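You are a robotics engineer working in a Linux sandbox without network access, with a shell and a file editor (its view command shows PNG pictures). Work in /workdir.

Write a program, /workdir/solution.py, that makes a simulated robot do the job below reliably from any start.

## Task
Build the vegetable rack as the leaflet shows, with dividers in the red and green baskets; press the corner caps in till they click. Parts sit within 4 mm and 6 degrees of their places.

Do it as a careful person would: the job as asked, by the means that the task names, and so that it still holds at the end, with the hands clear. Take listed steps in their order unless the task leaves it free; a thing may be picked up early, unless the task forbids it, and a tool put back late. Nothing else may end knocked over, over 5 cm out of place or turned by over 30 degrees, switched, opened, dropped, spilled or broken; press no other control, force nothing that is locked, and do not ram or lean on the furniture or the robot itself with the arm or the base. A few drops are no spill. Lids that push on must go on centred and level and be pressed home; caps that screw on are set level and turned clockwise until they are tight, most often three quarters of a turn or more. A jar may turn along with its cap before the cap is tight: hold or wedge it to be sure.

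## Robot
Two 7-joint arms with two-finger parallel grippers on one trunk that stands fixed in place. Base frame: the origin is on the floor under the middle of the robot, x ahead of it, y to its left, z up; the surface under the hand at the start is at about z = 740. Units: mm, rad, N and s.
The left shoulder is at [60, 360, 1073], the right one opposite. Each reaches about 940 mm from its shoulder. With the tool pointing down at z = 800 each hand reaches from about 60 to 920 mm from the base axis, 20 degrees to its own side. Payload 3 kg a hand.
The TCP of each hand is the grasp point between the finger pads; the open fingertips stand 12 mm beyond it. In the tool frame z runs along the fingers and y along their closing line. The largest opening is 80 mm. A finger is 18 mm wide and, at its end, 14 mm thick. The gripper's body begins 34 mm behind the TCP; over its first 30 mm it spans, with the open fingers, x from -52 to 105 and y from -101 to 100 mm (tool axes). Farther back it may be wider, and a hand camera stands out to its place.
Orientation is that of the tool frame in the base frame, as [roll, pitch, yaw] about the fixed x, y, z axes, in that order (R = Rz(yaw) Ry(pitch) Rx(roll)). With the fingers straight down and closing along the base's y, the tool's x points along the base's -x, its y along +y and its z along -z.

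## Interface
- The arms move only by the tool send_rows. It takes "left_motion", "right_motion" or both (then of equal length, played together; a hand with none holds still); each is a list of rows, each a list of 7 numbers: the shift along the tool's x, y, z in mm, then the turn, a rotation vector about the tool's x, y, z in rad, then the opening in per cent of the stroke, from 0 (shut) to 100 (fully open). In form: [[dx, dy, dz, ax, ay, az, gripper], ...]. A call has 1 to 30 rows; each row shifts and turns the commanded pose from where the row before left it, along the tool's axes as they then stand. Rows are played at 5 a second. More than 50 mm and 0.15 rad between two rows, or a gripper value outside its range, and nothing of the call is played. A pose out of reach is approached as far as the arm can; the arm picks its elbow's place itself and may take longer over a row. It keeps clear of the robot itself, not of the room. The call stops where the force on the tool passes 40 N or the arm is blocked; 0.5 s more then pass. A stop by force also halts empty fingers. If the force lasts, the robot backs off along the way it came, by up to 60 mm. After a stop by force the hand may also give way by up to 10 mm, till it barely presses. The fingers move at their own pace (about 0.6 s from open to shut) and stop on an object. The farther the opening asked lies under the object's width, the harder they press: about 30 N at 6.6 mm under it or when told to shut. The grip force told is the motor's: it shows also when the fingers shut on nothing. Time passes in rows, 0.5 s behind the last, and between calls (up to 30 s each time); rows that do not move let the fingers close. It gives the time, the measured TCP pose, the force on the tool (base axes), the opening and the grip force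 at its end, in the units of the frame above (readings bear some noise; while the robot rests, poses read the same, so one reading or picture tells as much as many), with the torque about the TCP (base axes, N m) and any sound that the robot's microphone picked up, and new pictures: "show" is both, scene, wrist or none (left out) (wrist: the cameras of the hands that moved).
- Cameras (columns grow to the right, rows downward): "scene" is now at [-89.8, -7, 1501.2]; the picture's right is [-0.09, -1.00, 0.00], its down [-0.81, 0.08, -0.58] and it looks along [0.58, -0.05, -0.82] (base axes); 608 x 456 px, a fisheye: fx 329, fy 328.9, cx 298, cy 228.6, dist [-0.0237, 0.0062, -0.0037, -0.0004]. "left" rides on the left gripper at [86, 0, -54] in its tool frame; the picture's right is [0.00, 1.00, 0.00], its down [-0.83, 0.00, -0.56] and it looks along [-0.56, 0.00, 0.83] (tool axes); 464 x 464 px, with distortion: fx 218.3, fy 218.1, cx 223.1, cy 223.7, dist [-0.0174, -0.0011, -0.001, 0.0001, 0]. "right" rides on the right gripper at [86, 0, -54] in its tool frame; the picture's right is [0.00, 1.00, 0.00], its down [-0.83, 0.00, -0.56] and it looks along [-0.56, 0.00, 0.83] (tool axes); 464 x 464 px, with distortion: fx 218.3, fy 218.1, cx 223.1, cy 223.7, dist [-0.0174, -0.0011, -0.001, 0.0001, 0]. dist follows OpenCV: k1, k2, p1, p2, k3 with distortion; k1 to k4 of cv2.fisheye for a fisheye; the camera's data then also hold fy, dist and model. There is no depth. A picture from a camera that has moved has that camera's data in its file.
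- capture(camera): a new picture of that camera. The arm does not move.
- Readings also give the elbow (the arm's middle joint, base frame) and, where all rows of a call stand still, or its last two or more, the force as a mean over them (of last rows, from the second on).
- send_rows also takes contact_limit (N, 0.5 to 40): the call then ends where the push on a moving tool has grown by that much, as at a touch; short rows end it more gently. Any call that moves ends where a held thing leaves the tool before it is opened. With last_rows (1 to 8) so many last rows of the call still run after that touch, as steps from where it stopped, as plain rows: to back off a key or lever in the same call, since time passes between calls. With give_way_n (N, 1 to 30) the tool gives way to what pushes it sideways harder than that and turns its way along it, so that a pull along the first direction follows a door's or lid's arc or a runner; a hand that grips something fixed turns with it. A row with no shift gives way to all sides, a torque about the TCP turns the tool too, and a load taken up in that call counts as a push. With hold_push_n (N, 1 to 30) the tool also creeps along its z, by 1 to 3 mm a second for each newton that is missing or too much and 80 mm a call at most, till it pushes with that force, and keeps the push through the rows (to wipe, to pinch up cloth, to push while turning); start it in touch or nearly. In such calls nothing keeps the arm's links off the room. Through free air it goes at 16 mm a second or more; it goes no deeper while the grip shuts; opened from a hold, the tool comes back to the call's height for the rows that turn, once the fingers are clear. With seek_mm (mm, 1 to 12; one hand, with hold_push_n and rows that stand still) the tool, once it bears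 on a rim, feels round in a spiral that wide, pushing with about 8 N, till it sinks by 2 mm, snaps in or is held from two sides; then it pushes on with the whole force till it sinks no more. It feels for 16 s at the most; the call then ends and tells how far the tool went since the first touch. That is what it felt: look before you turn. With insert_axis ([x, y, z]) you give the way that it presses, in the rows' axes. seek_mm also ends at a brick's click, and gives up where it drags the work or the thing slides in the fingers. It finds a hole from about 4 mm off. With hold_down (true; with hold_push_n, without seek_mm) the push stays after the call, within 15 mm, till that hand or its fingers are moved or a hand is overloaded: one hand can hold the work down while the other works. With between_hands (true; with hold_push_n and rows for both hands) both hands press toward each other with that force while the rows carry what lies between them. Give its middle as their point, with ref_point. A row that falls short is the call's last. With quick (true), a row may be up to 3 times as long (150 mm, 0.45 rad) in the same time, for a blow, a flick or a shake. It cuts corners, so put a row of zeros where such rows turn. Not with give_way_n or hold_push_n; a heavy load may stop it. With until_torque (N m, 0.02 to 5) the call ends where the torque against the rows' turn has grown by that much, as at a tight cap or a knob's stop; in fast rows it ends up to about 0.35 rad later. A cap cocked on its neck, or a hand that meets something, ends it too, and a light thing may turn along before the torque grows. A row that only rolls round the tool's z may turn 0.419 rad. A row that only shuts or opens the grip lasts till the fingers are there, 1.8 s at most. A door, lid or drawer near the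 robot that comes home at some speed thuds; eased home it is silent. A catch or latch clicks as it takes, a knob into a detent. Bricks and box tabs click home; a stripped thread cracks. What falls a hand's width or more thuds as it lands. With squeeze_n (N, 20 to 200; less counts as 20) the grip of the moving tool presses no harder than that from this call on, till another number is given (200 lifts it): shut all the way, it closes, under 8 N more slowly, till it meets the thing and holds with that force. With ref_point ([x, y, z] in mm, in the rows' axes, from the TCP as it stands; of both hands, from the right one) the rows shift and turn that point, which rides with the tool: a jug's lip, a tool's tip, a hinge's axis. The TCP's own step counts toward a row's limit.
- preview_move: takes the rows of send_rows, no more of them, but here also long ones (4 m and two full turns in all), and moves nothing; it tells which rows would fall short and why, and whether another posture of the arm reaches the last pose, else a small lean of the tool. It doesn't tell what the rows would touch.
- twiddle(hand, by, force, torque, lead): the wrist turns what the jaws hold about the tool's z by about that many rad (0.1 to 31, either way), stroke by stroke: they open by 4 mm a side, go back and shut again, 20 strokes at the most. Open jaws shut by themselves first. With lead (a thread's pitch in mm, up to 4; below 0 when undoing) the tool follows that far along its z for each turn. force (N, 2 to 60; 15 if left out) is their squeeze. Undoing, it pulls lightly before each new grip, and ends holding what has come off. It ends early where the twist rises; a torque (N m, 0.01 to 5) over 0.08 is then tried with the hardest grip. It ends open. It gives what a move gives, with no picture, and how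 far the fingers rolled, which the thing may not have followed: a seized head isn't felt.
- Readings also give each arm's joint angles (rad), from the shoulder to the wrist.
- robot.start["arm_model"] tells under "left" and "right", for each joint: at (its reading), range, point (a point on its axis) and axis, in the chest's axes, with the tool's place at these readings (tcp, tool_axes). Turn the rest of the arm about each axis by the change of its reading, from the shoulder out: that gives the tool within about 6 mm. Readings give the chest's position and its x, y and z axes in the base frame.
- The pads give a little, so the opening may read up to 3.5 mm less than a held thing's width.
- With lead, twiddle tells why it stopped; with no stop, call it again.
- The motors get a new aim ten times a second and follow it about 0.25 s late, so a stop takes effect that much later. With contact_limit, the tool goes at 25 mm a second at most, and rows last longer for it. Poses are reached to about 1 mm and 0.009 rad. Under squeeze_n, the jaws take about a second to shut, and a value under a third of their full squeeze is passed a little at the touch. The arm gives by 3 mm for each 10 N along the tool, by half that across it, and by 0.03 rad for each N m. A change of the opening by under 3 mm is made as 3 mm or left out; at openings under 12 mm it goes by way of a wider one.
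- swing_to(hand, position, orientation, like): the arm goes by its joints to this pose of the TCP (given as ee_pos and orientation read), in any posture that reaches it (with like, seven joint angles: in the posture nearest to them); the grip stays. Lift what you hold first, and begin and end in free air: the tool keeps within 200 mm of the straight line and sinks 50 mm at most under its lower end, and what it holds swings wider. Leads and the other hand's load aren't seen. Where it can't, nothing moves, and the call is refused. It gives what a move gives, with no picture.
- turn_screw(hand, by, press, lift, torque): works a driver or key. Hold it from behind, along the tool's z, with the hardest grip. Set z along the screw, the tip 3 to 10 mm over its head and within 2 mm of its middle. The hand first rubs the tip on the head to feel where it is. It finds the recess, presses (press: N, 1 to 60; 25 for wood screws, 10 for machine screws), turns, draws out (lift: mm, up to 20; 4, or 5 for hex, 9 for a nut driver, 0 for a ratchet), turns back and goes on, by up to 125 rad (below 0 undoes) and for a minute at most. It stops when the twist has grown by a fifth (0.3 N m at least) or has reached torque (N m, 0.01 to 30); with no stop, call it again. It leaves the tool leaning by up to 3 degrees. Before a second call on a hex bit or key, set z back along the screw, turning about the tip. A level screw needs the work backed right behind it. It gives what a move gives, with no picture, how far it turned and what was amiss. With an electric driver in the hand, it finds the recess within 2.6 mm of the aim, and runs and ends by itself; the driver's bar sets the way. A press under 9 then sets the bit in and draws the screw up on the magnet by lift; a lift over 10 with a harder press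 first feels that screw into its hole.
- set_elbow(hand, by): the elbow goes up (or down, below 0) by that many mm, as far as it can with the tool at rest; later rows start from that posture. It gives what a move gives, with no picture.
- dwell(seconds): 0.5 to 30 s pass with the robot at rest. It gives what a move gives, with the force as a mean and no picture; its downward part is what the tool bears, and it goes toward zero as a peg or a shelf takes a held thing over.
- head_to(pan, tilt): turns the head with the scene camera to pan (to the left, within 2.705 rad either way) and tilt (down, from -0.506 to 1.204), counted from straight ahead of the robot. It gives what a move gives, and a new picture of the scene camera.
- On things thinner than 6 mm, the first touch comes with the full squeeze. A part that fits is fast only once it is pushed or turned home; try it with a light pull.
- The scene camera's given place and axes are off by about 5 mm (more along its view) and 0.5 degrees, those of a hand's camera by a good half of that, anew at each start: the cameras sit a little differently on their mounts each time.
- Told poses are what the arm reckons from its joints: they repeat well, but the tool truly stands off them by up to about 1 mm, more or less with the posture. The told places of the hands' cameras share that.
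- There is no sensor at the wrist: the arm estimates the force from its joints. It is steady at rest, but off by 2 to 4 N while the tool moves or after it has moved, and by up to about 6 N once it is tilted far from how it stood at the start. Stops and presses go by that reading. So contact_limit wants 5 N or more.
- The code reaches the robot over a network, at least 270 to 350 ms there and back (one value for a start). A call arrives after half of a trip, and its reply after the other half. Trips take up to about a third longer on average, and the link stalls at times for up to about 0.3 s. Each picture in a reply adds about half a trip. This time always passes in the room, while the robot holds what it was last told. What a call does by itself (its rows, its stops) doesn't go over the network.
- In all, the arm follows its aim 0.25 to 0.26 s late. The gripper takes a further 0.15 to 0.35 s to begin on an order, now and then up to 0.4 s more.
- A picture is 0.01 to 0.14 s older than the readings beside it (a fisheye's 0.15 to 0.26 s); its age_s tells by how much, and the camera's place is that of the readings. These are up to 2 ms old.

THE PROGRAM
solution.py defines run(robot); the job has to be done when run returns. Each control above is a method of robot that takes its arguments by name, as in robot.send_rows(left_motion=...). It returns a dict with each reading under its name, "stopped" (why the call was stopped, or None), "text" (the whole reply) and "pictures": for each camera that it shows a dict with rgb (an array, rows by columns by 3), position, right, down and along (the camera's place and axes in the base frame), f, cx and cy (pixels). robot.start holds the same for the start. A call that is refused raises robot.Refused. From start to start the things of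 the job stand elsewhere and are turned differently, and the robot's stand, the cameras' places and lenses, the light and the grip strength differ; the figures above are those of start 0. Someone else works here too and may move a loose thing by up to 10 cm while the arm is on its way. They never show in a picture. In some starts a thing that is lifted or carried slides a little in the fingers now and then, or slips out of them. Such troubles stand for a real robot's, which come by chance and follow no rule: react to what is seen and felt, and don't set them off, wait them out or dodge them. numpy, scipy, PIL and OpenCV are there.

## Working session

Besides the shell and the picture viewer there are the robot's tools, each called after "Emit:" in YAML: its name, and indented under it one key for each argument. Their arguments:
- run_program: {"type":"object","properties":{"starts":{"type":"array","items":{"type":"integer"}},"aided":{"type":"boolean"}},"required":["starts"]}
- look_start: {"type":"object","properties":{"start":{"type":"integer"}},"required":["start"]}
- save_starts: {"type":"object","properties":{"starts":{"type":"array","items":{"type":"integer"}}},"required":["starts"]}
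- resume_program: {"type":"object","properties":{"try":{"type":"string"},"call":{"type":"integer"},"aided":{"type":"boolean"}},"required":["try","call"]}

Start 0 reads:
time: 0.0
left_ee_pos: [641.7, 169.2, 1104.8]
left_orientation: [-3.142, 0.0, -3.142]
left_ft_force: [0.0, 0.0, 0.0]
left_ft_torque: [0.0, 0.0, 0.0]
left_gripper_width: 80.1
left_finger_force: 0.0
left_joint angles: [0.241, 0.175, 0.082, 1.758, -0.016, 1.211, 0.328]
left_elbow: [190.0, 320.9, 1369.9]
right_ee_pos: [471.5, -341.6, 1092.3]
right_orientation: [-3.14, 0.0, -3.14]
right_ft_force: [0.0, 0.0, 0.0]
right_ft_torque: [0.0, 0.0, 0.0]
right_gripper_width: 80.1
right_finger_force: 0.0
right_joint angles: [0.031, -0.431, 0.012, 2.459, 0.003, 1.114, 0.04]
right_elbow: [2.8, -361.0, 1395.1]
chest position: [-0.1, -0.1, 1073.2]
chest axes: [[1.0, 0.0, 0.0], [0.0, 1.0, 0.0], [0.0, 0.0, 1.0]]
head pan, tilt: [-0.094, 0.953]
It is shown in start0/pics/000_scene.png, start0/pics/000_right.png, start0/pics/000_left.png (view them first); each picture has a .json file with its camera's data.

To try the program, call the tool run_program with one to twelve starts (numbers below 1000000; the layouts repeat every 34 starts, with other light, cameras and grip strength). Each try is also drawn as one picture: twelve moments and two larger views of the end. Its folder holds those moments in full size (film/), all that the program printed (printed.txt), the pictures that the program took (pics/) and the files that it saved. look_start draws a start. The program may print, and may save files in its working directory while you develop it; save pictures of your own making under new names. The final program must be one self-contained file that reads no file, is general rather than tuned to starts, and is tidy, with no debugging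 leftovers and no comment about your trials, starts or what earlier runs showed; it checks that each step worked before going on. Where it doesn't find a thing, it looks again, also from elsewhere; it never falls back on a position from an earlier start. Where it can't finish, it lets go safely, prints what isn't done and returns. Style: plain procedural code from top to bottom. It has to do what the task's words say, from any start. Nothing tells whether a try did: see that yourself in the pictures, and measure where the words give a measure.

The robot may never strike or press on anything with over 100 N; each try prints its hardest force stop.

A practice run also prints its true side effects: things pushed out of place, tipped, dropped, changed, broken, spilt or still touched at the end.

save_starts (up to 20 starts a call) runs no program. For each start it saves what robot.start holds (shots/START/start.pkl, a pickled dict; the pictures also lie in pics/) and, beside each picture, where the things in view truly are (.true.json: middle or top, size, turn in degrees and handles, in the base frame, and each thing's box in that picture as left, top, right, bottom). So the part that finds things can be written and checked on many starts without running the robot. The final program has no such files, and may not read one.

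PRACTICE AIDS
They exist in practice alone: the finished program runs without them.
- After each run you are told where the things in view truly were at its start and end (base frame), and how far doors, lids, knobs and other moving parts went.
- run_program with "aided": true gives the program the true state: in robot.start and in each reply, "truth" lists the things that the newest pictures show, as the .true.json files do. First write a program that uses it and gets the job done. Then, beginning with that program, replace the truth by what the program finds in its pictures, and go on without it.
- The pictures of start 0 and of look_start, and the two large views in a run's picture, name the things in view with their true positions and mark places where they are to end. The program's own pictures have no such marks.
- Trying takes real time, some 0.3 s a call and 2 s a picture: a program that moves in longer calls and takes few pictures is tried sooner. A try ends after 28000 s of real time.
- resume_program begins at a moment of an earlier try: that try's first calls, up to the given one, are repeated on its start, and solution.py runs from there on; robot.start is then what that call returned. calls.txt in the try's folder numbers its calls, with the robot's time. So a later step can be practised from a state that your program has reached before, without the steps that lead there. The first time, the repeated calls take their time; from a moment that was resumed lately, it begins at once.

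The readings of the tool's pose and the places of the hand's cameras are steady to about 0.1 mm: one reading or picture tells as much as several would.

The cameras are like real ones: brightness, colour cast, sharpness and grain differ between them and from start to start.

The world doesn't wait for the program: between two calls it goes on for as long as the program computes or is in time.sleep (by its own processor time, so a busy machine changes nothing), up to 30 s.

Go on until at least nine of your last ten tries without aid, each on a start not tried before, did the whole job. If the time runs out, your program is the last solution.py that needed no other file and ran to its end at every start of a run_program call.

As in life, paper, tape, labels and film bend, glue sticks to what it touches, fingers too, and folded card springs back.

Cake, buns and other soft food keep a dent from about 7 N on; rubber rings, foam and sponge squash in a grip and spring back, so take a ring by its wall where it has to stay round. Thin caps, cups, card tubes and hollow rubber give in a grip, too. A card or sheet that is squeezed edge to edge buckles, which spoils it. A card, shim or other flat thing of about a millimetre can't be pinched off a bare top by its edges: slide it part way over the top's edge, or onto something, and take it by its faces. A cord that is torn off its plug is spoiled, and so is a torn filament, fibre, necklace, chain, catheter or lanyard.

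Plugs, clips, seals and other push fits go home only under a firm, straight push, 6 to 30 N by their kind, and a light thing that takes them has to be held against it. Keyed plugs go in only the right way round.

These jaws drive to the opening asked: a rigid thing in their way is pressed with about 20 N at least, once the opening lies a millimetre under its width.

```bash
cd /workdir; ls -laR . | head -50; cat start0/pics/*.json; nproc; free -g; python3 -c "import cv2, scipy, numpy; print(cv2.__version__, scipy.__version__, numpy.__version__)"; pip list 2>/dev/null
```

```text
.:
total 16
drwxr-xr-x  4 agent agent 4096 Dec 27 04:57 .
drwxr-xr-x 22 root  root  4096 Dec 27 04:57 ..
drwxr-xr-x  2 agent agent 4096 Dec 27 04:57 pics
drwxr-xr-x  3 agent agent 4096 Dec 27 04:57 start0

./pics:
total 8
drwxr-xr-x 2 agent agent 4096 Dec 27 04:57 .
drwxr-xr-x 4 agent agent 4096 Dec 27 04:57 ..

./start0:
total 12
drwxr-xr-x 3 agent agent 4096 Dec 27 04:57 .
drwxr-xr-x 4 agent agent 4096 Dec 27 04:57 ..
drwxr-xr-x 2 agent agent 4096 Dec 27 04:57 pics

./start0/pics:
total 1032
drwxr-xr-x 2 agent agent   4096 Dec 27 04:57 .
drwxr-xr-x 3 agent agent   4096 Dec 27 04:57 ..
-rw-r--r-- 1 agent agent    274 Jan  1  1970 000_left.json
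-rw-r--r-- 1 agent agent 330787 Jan  1  1970 000_left.png
-rw-r--r-- 1 agent agent    275 Jan  1  1970 000_right.json
-rw-r--r-- 1 agent agent 306449 Jan  1  1970 000_right.png
-rw-r--r-- 1 agent agent    273 Jan  1  1970 000_scene.json
-rw-r--r-- 1 agent agent 397259 Jan  1  1970 000_scene.png
{"position": [555.5, 168.6, 1158.9], "right": [-0.0001, 1.0, -0.0005], "down": [0.8266, 0.0003, 0.5628], "along": [0.5628, -0.0004, -0.8266], "f": 218.3, "cx": 223.1, "cy": 223.7, "fy": 218.1, "dist": [-0.0174, -0.0011, -0.001, 0.0001, 0], "model": "radial", "age_s": 0.038}{"position": [384.7, -342.1, 1145.8], "right": [-0.0007, 1.0, -0.0019], "down": [0.8264, 0.0016, 0.5631], "along": [0.5631, -0.0012, -0.8264], "f": 218.3, "cx": 223.1, "cy": 223.7, "fy": 218.1, "dist": [-0.0174, -0.0011, -0.001, 0.0001, 0], "model": "radial", "age_s": 0.036}{"position": [-89.8, -7.0, 1501.2], "right": [-0.0946, -0.9955, 0.0], "down": [-0.8116, 0.0772, -0.5791], "along": [0.5765, -0.0548, -0.8152], "f": 329.0, "cx": 298.0, "cy": 228.6, "fy": 328.9, "dist": [-0.0237, 0.0062, -0.0037, -0.0004], "model": "fisheye", "age_s": 0.23}2
               total        used        free      shared  buff/cache   available
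Mem:               3           0           3           0           0           3
Swap:              0           0           0
4.12.0 1.16.1 2.3.5
```

View /workdir/start0/pics/000_scene.png

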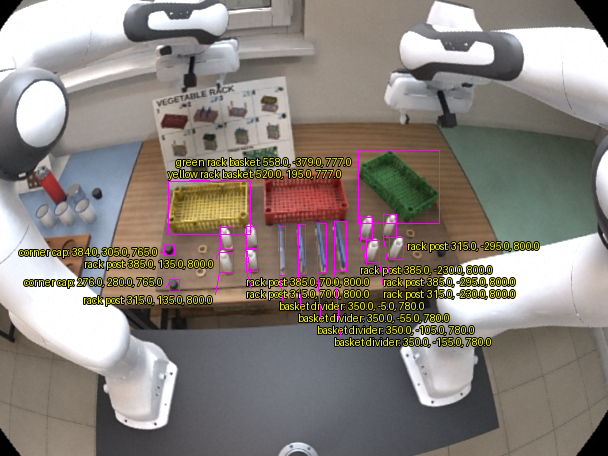

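View /workdir/start0/pics/000_left.png

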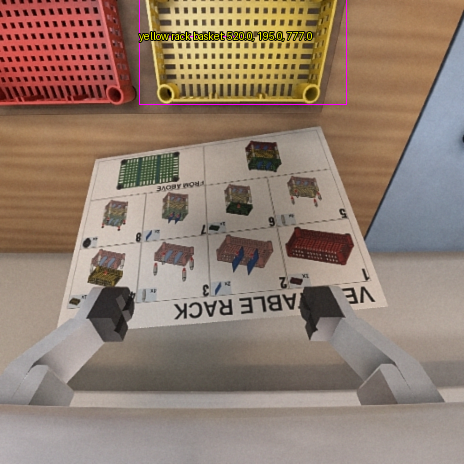

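View /workdir/start0/pics/000_right.png

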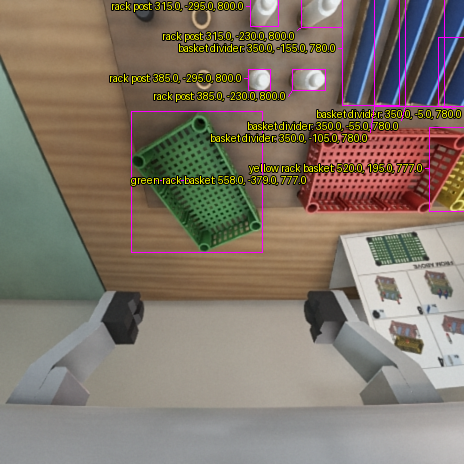

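Emit:
save_starts:
  starts: [0,1,2,3,4,5,6,7,8,9,10,11,12,13,14,15,16,17,18,19]

```text
shots/0: start.pkl, pics/000_scene.true.json, pics/000_right.true.json, pics/000_left.true.json
shots/1: start.pkl, pics/000_scene.true.json, pics/000_right.true.json, pics/000_left.true.json
shots/2: start.pkl, pics/000_scene.true.json, pics/000_right.true.json, pics/000_left.true.json
shots/3: start.pkl, pics/000_scene.true.json, pics/000_right.true.json, pics/000_left.true.json
shots/4: start.pkl, pics/000_scene.true.json, pics/000_right.true.json, pics/000_left.true.json
shots/5: start.pkl, pics/000_scene.true.json, pics/000_right.true.json, pics/000_left.true.json
shots/6: start.pkl, pics/000_scene.true.json, pics/000_right.true.json, pics/000_left.true.json
shots/7: start.pkl, pics/000_scene.true.json, pics/000_right.true.json, pics/000_left.true.json
shots/8: start.pkl, pics/000_scene.true.json, pics/000_right.true.json, pics/000_left.true.json
shots/9: start.pkl, pics/000_scene.true.json, pics/000_right.true.json, pics/000_left.true.json
shots/10: start.pkl, pics/000_scene.true.json, pics/000_right.true.json, pics/000_left.true.json
shots/11: start.pkl, pics/000_scene.true.json, pics/000_right.true.json, pics/000_left.true.json
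shots/12: start.pkl, pics/000_scene.true.json, pics/000_right.true.json, pics/000_left.true.json
shots/13: start.pkl, pics/000_scene.true.json, pics/000_right.true.json, pics/000_left.true.json
shots/14: start.pkl, pics/000_scene.true.json, pics/000_right.true.json, pics/000_left.true.json
shots/15: start.pkl, pics/000_scene.true.json, pics/000_right.true.json, pics/000_left.true.json
shots/16: start.pkl, pics/000_scene.true.json, pics/000_right.true.json, pics/000_left.true.json
shots/17: start.pkl, pics/000_scene.true.json, pics/000_right.true.json, pics/000_left.true.json
shots/18: start.pkl, pics/000_scene.true.json, pics/000_right.true.json, pics/000_left.true.json
shots/19: start.pkl, pics/000_scene.true.json, pics/000_right.true.json, pics/000_left.true.json
```

Emit:
save_starts:
  starts: [20,21,22,23,24,25,26,27,28,29,30,31,32,33]

```text
shots/20: start.pkl, pics/000_scene.true.json, pics/000_right.true.json, pics/000_left.true.json
shots/21: start.pkl, pics/000_scene.true.json, pics/000_right.true.json, pics/000_left.true.json
shots/22: start.pkl, pics/000_scene.true.json, pics/000_right.true.json, pics/000_left.true.json
shots/23: start.pkl, pics/000_scene.true.json, pics/000_right.true.json, pics/000_left.true.json
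shots/24: start.pkl, pics/000_scene.true.json, pics/000_right.true.json, pics/000_left.true.json
shots/25: start.pkl, pics/000_scene.true.json, pics/000_right.true.json, pics/000_left.true.json
shots/26: start.pkl, pics/000_scene.true.json, pics/000_right.true.json, pics/000_left.true.json
shots/27: start.pkl, pics/000_scene.true.json, pics/000_right.true.json, pics/000_left.true.json
shots/28: start.pkl, pics/000_scene.true.json, pics/000_right.true.json, pics/000_left.true.json
shots/29: start.pkl, pics/000_scene.true.json, pics/000_right.true.json, pics/000_left.true.json
shots/30: start.pkl, pics/000_scene.true.json, pics/000_right.true.json, pics/000_left.true.json
shots/31: start.pkl, pics/000_scene.true.json, pics/000_right.true.json, pics/000_left.true.json
shots/32: start.pkl, pics/000_scene.true.json, pics/000_right.true.json, pics/000_left.true.json
shots/33: start.pkl, pics/000_scene.true.json, pics/000_right.true.json, pics/000_left.true.json
```

```bash
cd /workdir; ls -R shots/0; cat shots/0/pics/000_scene.true.json; echo; python3 -c "
import pickle
s=pickle.load(open('shots/0/start.pkl','rb'))
for k,v in s.items():
    if k=='pictures':
        for c,p in v.items(): print(c,{a:(b if a!='rgb' else b.shape) for a,b in p.items()})
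    else: print(k,':',v)
"
```

```text
shots/0:
pics
start.pkl

shots/0/pics:
000_left.json
000_left.png
000_left.true.json
000_right.json
000_right.png
000_right.true.json
000_scene.json
000_scene.png
000_scene.true.json
{"time_s": 0.0, "things": [{"name": "yellow rack basket", "centre": [520.0, 195.0, 777.0], "size": [230.0, 140.0, 50.0], "yaw": -90.0, "tilt": 0, "foot_top_z": [752.0, 802.0], "box": [168, 181, 250, 234]}, {"name": "green rack basket", "centre": [558.0, -379.0, 777.0], "size": [230.0, 140.0, 50.0], "yaw": -152.0, "tilt": 0, "foot_top_z": [752.0, 802.0], "box": [358, 150, 439, 223]}, {"name": "rack post", "centre": [385.0, 70.0, 800.0], "size": [22.0, 22.0, 96.0], "yaw": -90.0, "tilt": 0, "foot_top_z": [752.0, 848.0], "box": [246, 226, 257, 248]}, {"name": "rack post", "centre": [385.0, 135.0, 800.0], "size": [22.0, 22.0, 96.0], "yaw": -90.0, "tilt": 0, "foot_top_z": [752.0, 848.0], "box": [220, 227, 233, 249]}, {"name": "rack post", "centre": [315.0, 70.0, 800.0], "size": [22.0, 22.0, 96.0], "yaw": -90.0, "tilt": 0, "foot_top_z": [752.0, 848.0], "box": [246, 249, 257, 271]}, {"name": "rack post", "centre": [315.0, 135.0, 800.0], "size": [22.0, 22.0, 96.0], "yaw": -90.0, "tilt": 0, "foot_top_z": [752.0, 848.0], "box": [219, 252, 233, 272]}, {"name": "rack post", "centre": [385.0, -230.0, 800.0], "size": [22.0, 22.0, 96.0], "yaw": -90.0, "tilt": 0, "foot_top_z": [752.0, 848.0], "box": [360, 217, 372, 239]}, {"name": "rack post", "centre": [385.0, -295.0, 800.0], "size": [22.0, 22.0, 96.0], "yaw": -90.0, "tilt": 0, "foot_top_z": [752.0, 848.0], "box": [383, 214, 396, 237]}, {"name": "rack post", "centre": [315.0, -230.0, 800.0], "size": [22.0, 22.0, 96.0], "yaw": -90.0, "tilt": 0, "foot_top_z": [752.0, 848.0], "box": [366, 240, 379, 262]}, {"name": "rack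 post", "centre": [315.0, -295.0, 800.0], "size": [22.0, 22.0, 96.0], "yaw": -90.0, "tilt": 0, "foot_top_z": [752.0, 848.0], "box": [389, 237, 403, 259]}, {"name": "basket divider", "centre": [350.0, -5.0, 780.0], "size": [4.0, 127.0, 56.0], "yaw": -90.0, "tilt": 0, "foot_top_z": [752.0, 808.0], "box": [279, 226, 285, 275]}, {"name": "basket divider", "centre": [350.0, -55.0, 780.0], "size": [4.0, 127.0, 56.0], "yaw": -90.0, "tilt": 0, "foot_top_z": [752.0, 808.0], "box": [298, 224, 305, 274]}, {"name": "basket divider", "centre": [350.0, -105.0, 780.0], "size": [4.0, 127.0, 56.0], "yaw": -90.0, "tilt": 0, "foot_top_z": [752.0, 808.0], "box": [317, 223, 326, 272]}, {"name": "basket divider", "centre": [350.0, -155.0, 780.0], "size": [4.0, 127.0, 56.0], "yaw": -90.0, "tilt": 0, "foot_top_z": [752.0, 808.0], "box": [334, 221, 346, 271]}, {"name": "corner cap", "centre": [384.0, 305.0, 765.0], "size": [25.0, 25.0, 27.0], "yaw": 124.0, "tilt": 0, "foot_top_z": [752.0, 779.0], "box": [164, 245, 174, 255]}, {"name": "corner cap", "centre": [276.0, 280.0, 765.0], "size": [25.0, 25.0, 27.0], "yaw": -112.0, "tilt": 0, "foot_top_z": [752.0, 779.0], "box": [169, 279, 179, 291]}]}
stopped : None
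text : time: 0.0
left_ee_pos: [641.7, 169.2, 1104.8]
left_orientation: [-3.142, 0.0, -3.142]
left_ft_force: [0.0, 0.0, 0.0]
left_ft_torque: [0.0, 0.0, 0.0]
left_gripper_width: 80.1
left_finger_force: 0.0
left_joint angles: [0.241, 0.175, 0.082, 1.758, -0.016, 1.211, 0.328]
left_elbow: [190.0, 320.9, 1369.9]
right_ee_pos: [471.5, -341.6, 1092.3]
right_orientation: [-3.14, 0.0, -3.14]
right_ft_force: [0.0, 0.0, 0.0]
right_ft_torque: [0.0, 0.0, 0.0]
right_gripper_width: 80.1
right_finger_force: 0.0
right_joint angles: [0.031, -0.431, 0.012, 2.459, 0.003, 1.114, 0.04]
right_elbow: [2.8, -361.0, 1395.1]
chest position: [-0.1, -0.1, 1073.2]
chest axes: [[1.0, 0.0, 0.0], [0.0, 1.0, 0.0], [0.0, 0.0, 1.0]]
head pan, tilt: [-0.094, 0.953]
time : 0.0
left_ee_pos : [641.7, 169.2, 1104.8]
left_orientation : [-3.142, 0.0, -3.142]
left_ft_force : [0.0, 0.0, 0.0]
left_ft_torque : [0.0, 0.0, 0.0]
left_gripper_width : 80.1
left_finger_force : 0.0
left_joint angles : [0.241, 0.175, 0.082, 1.758, -0.016, 1.211, 0.328]
left_elbow : [190.0, 320.9, 1369.9]
right_ee_pos : [471.5, -341.6, 1092.3]
right_orientation : [-3.14, 0.0, -3.14]
right_ft_force : [0.0, 0.0, 0.0]
right_ft_torque : [0.0, 0.0, 0.0]
right_gripper_width : 80.1
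right_finger_force : 0.0
right_joint angles : [0.031, -0.431, 0.012, 2.459, 0.003, 1.114, 0.04]
right_elbow : [2.8, -361.0, 1395.1]
chest position : [-0.1, -0.1, 1073.2]
chest axes : [[1.0, 0.0, 0.0], [0.0, 1.0, 0.0], [0.0, 0.0, 1.0]]
head pan, tilt : [-0.094, 0.953]
scene {'position': array([ -89.8,   -7. , 1501.2]), 'right': array([-0.0946, -0.9955,  0.    ]), 'down': array([-0.8116,  0.0772, -0.5791]), 'along': array([ 0.5765, -0.0548, -0.8152]), 'f': 329.0, 'cx': 298.0, 'cy': 228.6, 'fy': 328.9, 'dist': array([-0.0237,  0.0062, -0.0037, -0.0004]), 'model': 'fisheye', 'age_s': 0.23, 'rgb': (456, 608, 3)}
right {'position': array([ 384.7, -342.1, 1145.8]), 'right': array([-7.0e-04,  1.0e+00, -1.9e-03]), 'down': array([0.8264, 0.0016, 0.5631]), 'along': array([ 0.5631, -0.0012, -0.8264]), 'f': 218.3, 'cx': 223.1, 'cy': 223.7, 'fy': 218.1, 'dist': array([-0.0174, -0.0011, -0.001 ,  0.0001,  0.    ]), 'model': 'radial', 'age_s': 0.036, 'rgb': (464, 464, 3)}
left {'position': array([ 555.5,  168.6, 1158.9]), 'right': array([-1.e-04,  1.e+00, -5.e-04]), 'down': array([8.266e-01, 3.000e-04, 5.628e-01]), 'along': array([ 5.628e-01, -4.000e-04, -8.266e-01]), 'f': 218.3, 'cx': 223.1, 'cy': 223.7, 'fy': 218.1, 'dist': array([-0.0174, -0.0011, -0.001 ,  0.0001,  0.    ]), 'model': 'radial', 'age_s': 0.038, 'rgb': (464, 464, 3)}
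arm_model : {'left': {'at': [0.24068, 0.17436, 0.08238, 1.75702, -0.01518, 1.21091, 0.3276], 'range': [[-2.86234, 2.86234], [-1.72788, 1.72788], [-2.86234, 2.86234], [0.10472, 3.03687], [-2.86234, 2.86234], [-0.57596, 3.12414], [-3.64774, 2.07694]], 'point': [[60.0, 360.0, 0.0], [60.0, 360.0, 0.0], [113.2, 346.9, 311.2], [190.3, 321.0, 296.9], [558.5, 197.3, 238.9], [558.5, 197.3, 238.9], [641.8, 169.1, 131.9]], 'axis': [[0.0, 0.0, -1.0], [0.2384, 0.9712, 0.0], [-0.1685, 0.0414, -0.9848], [0.3163, 0.9485, -0.0143], [-0.8862, 0.3009, 0.3522], [0.3215, 0.9469, 0.0], [0.0, 0.0, 1.0]], 'slides': [False, False, False, False, False, False, False], 'tcp': [641.8, 169.1, 31.9], 'tool_axes': [[-1.0, -0.0004, 0.0], [-0.0004, 1.0, 0.0], [0.0, 0.0, -1.0]]}, 'right': {'at': [0.03142, -0.43145, 0.01257, 2.45882, 0.00436, 1.11387, 0.03997], 'range': [[-2.86234, 2.86234], [-1.72788, 1.72788], [-2.86234, 2.86234], [0.10472, 3.03687], [-2.86234, 2.86234], [-0.57596, 3.12414], [-3.64774, 2.07694]], 'point': [[60.0, -360.0, 0.0], [60.0, -360.0, 0.0], [-72.1, -364.1, 287.0], [2.8, -360.8, 321.5], [383.5, -344.9, 226.3], [383.5, -344.9, 226.3], [471.5, -341.5, 119.3]], 'axis': [[0.0, 0.0, 1.0], [-0.0314, 0.9995, 0.0], [-0.418, -0.0131, 0.9084], [-0.0429, 0.9991, -0.0053], [0.8968, 0.0361, -0.4409], [-0.041, 0.9992, -0.0014], [0.0005, -0.0014, -1.0]], 'slides': [False, False, False, False, False, False, False], 'tcp': [471.5, -341.6, 19.3], 'tool_axes': [[-1.0, -0.0011, -0.0005], [-0.0011, 1.0, -0.0014], [0.0005, -0.0014, -1.0]]}}
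```

```bash
cd /workdir; mkdir -p v; python3 -c "
from PIL import Image
for k in range(3):
  ims=[Image.open(f'shots/{i}/pics/000_scene.png') for i in range(k*12,min(34,k*12+12))]
  W=Image.new('RGB',(608*3,456*4))
  for i,im in enumerate(ims): W.paste(im,((i%3)*608,(i//3)*456))
  W.save(f'v/m{k}.png')
im=Image.open('shots/0/pics/000_left.png').rotate(180).crop((60,110,420,360)).resize((1440,1000),Image.LANCZOS); im.save('v/leaf.png')
"
```

```text
(no output)
```

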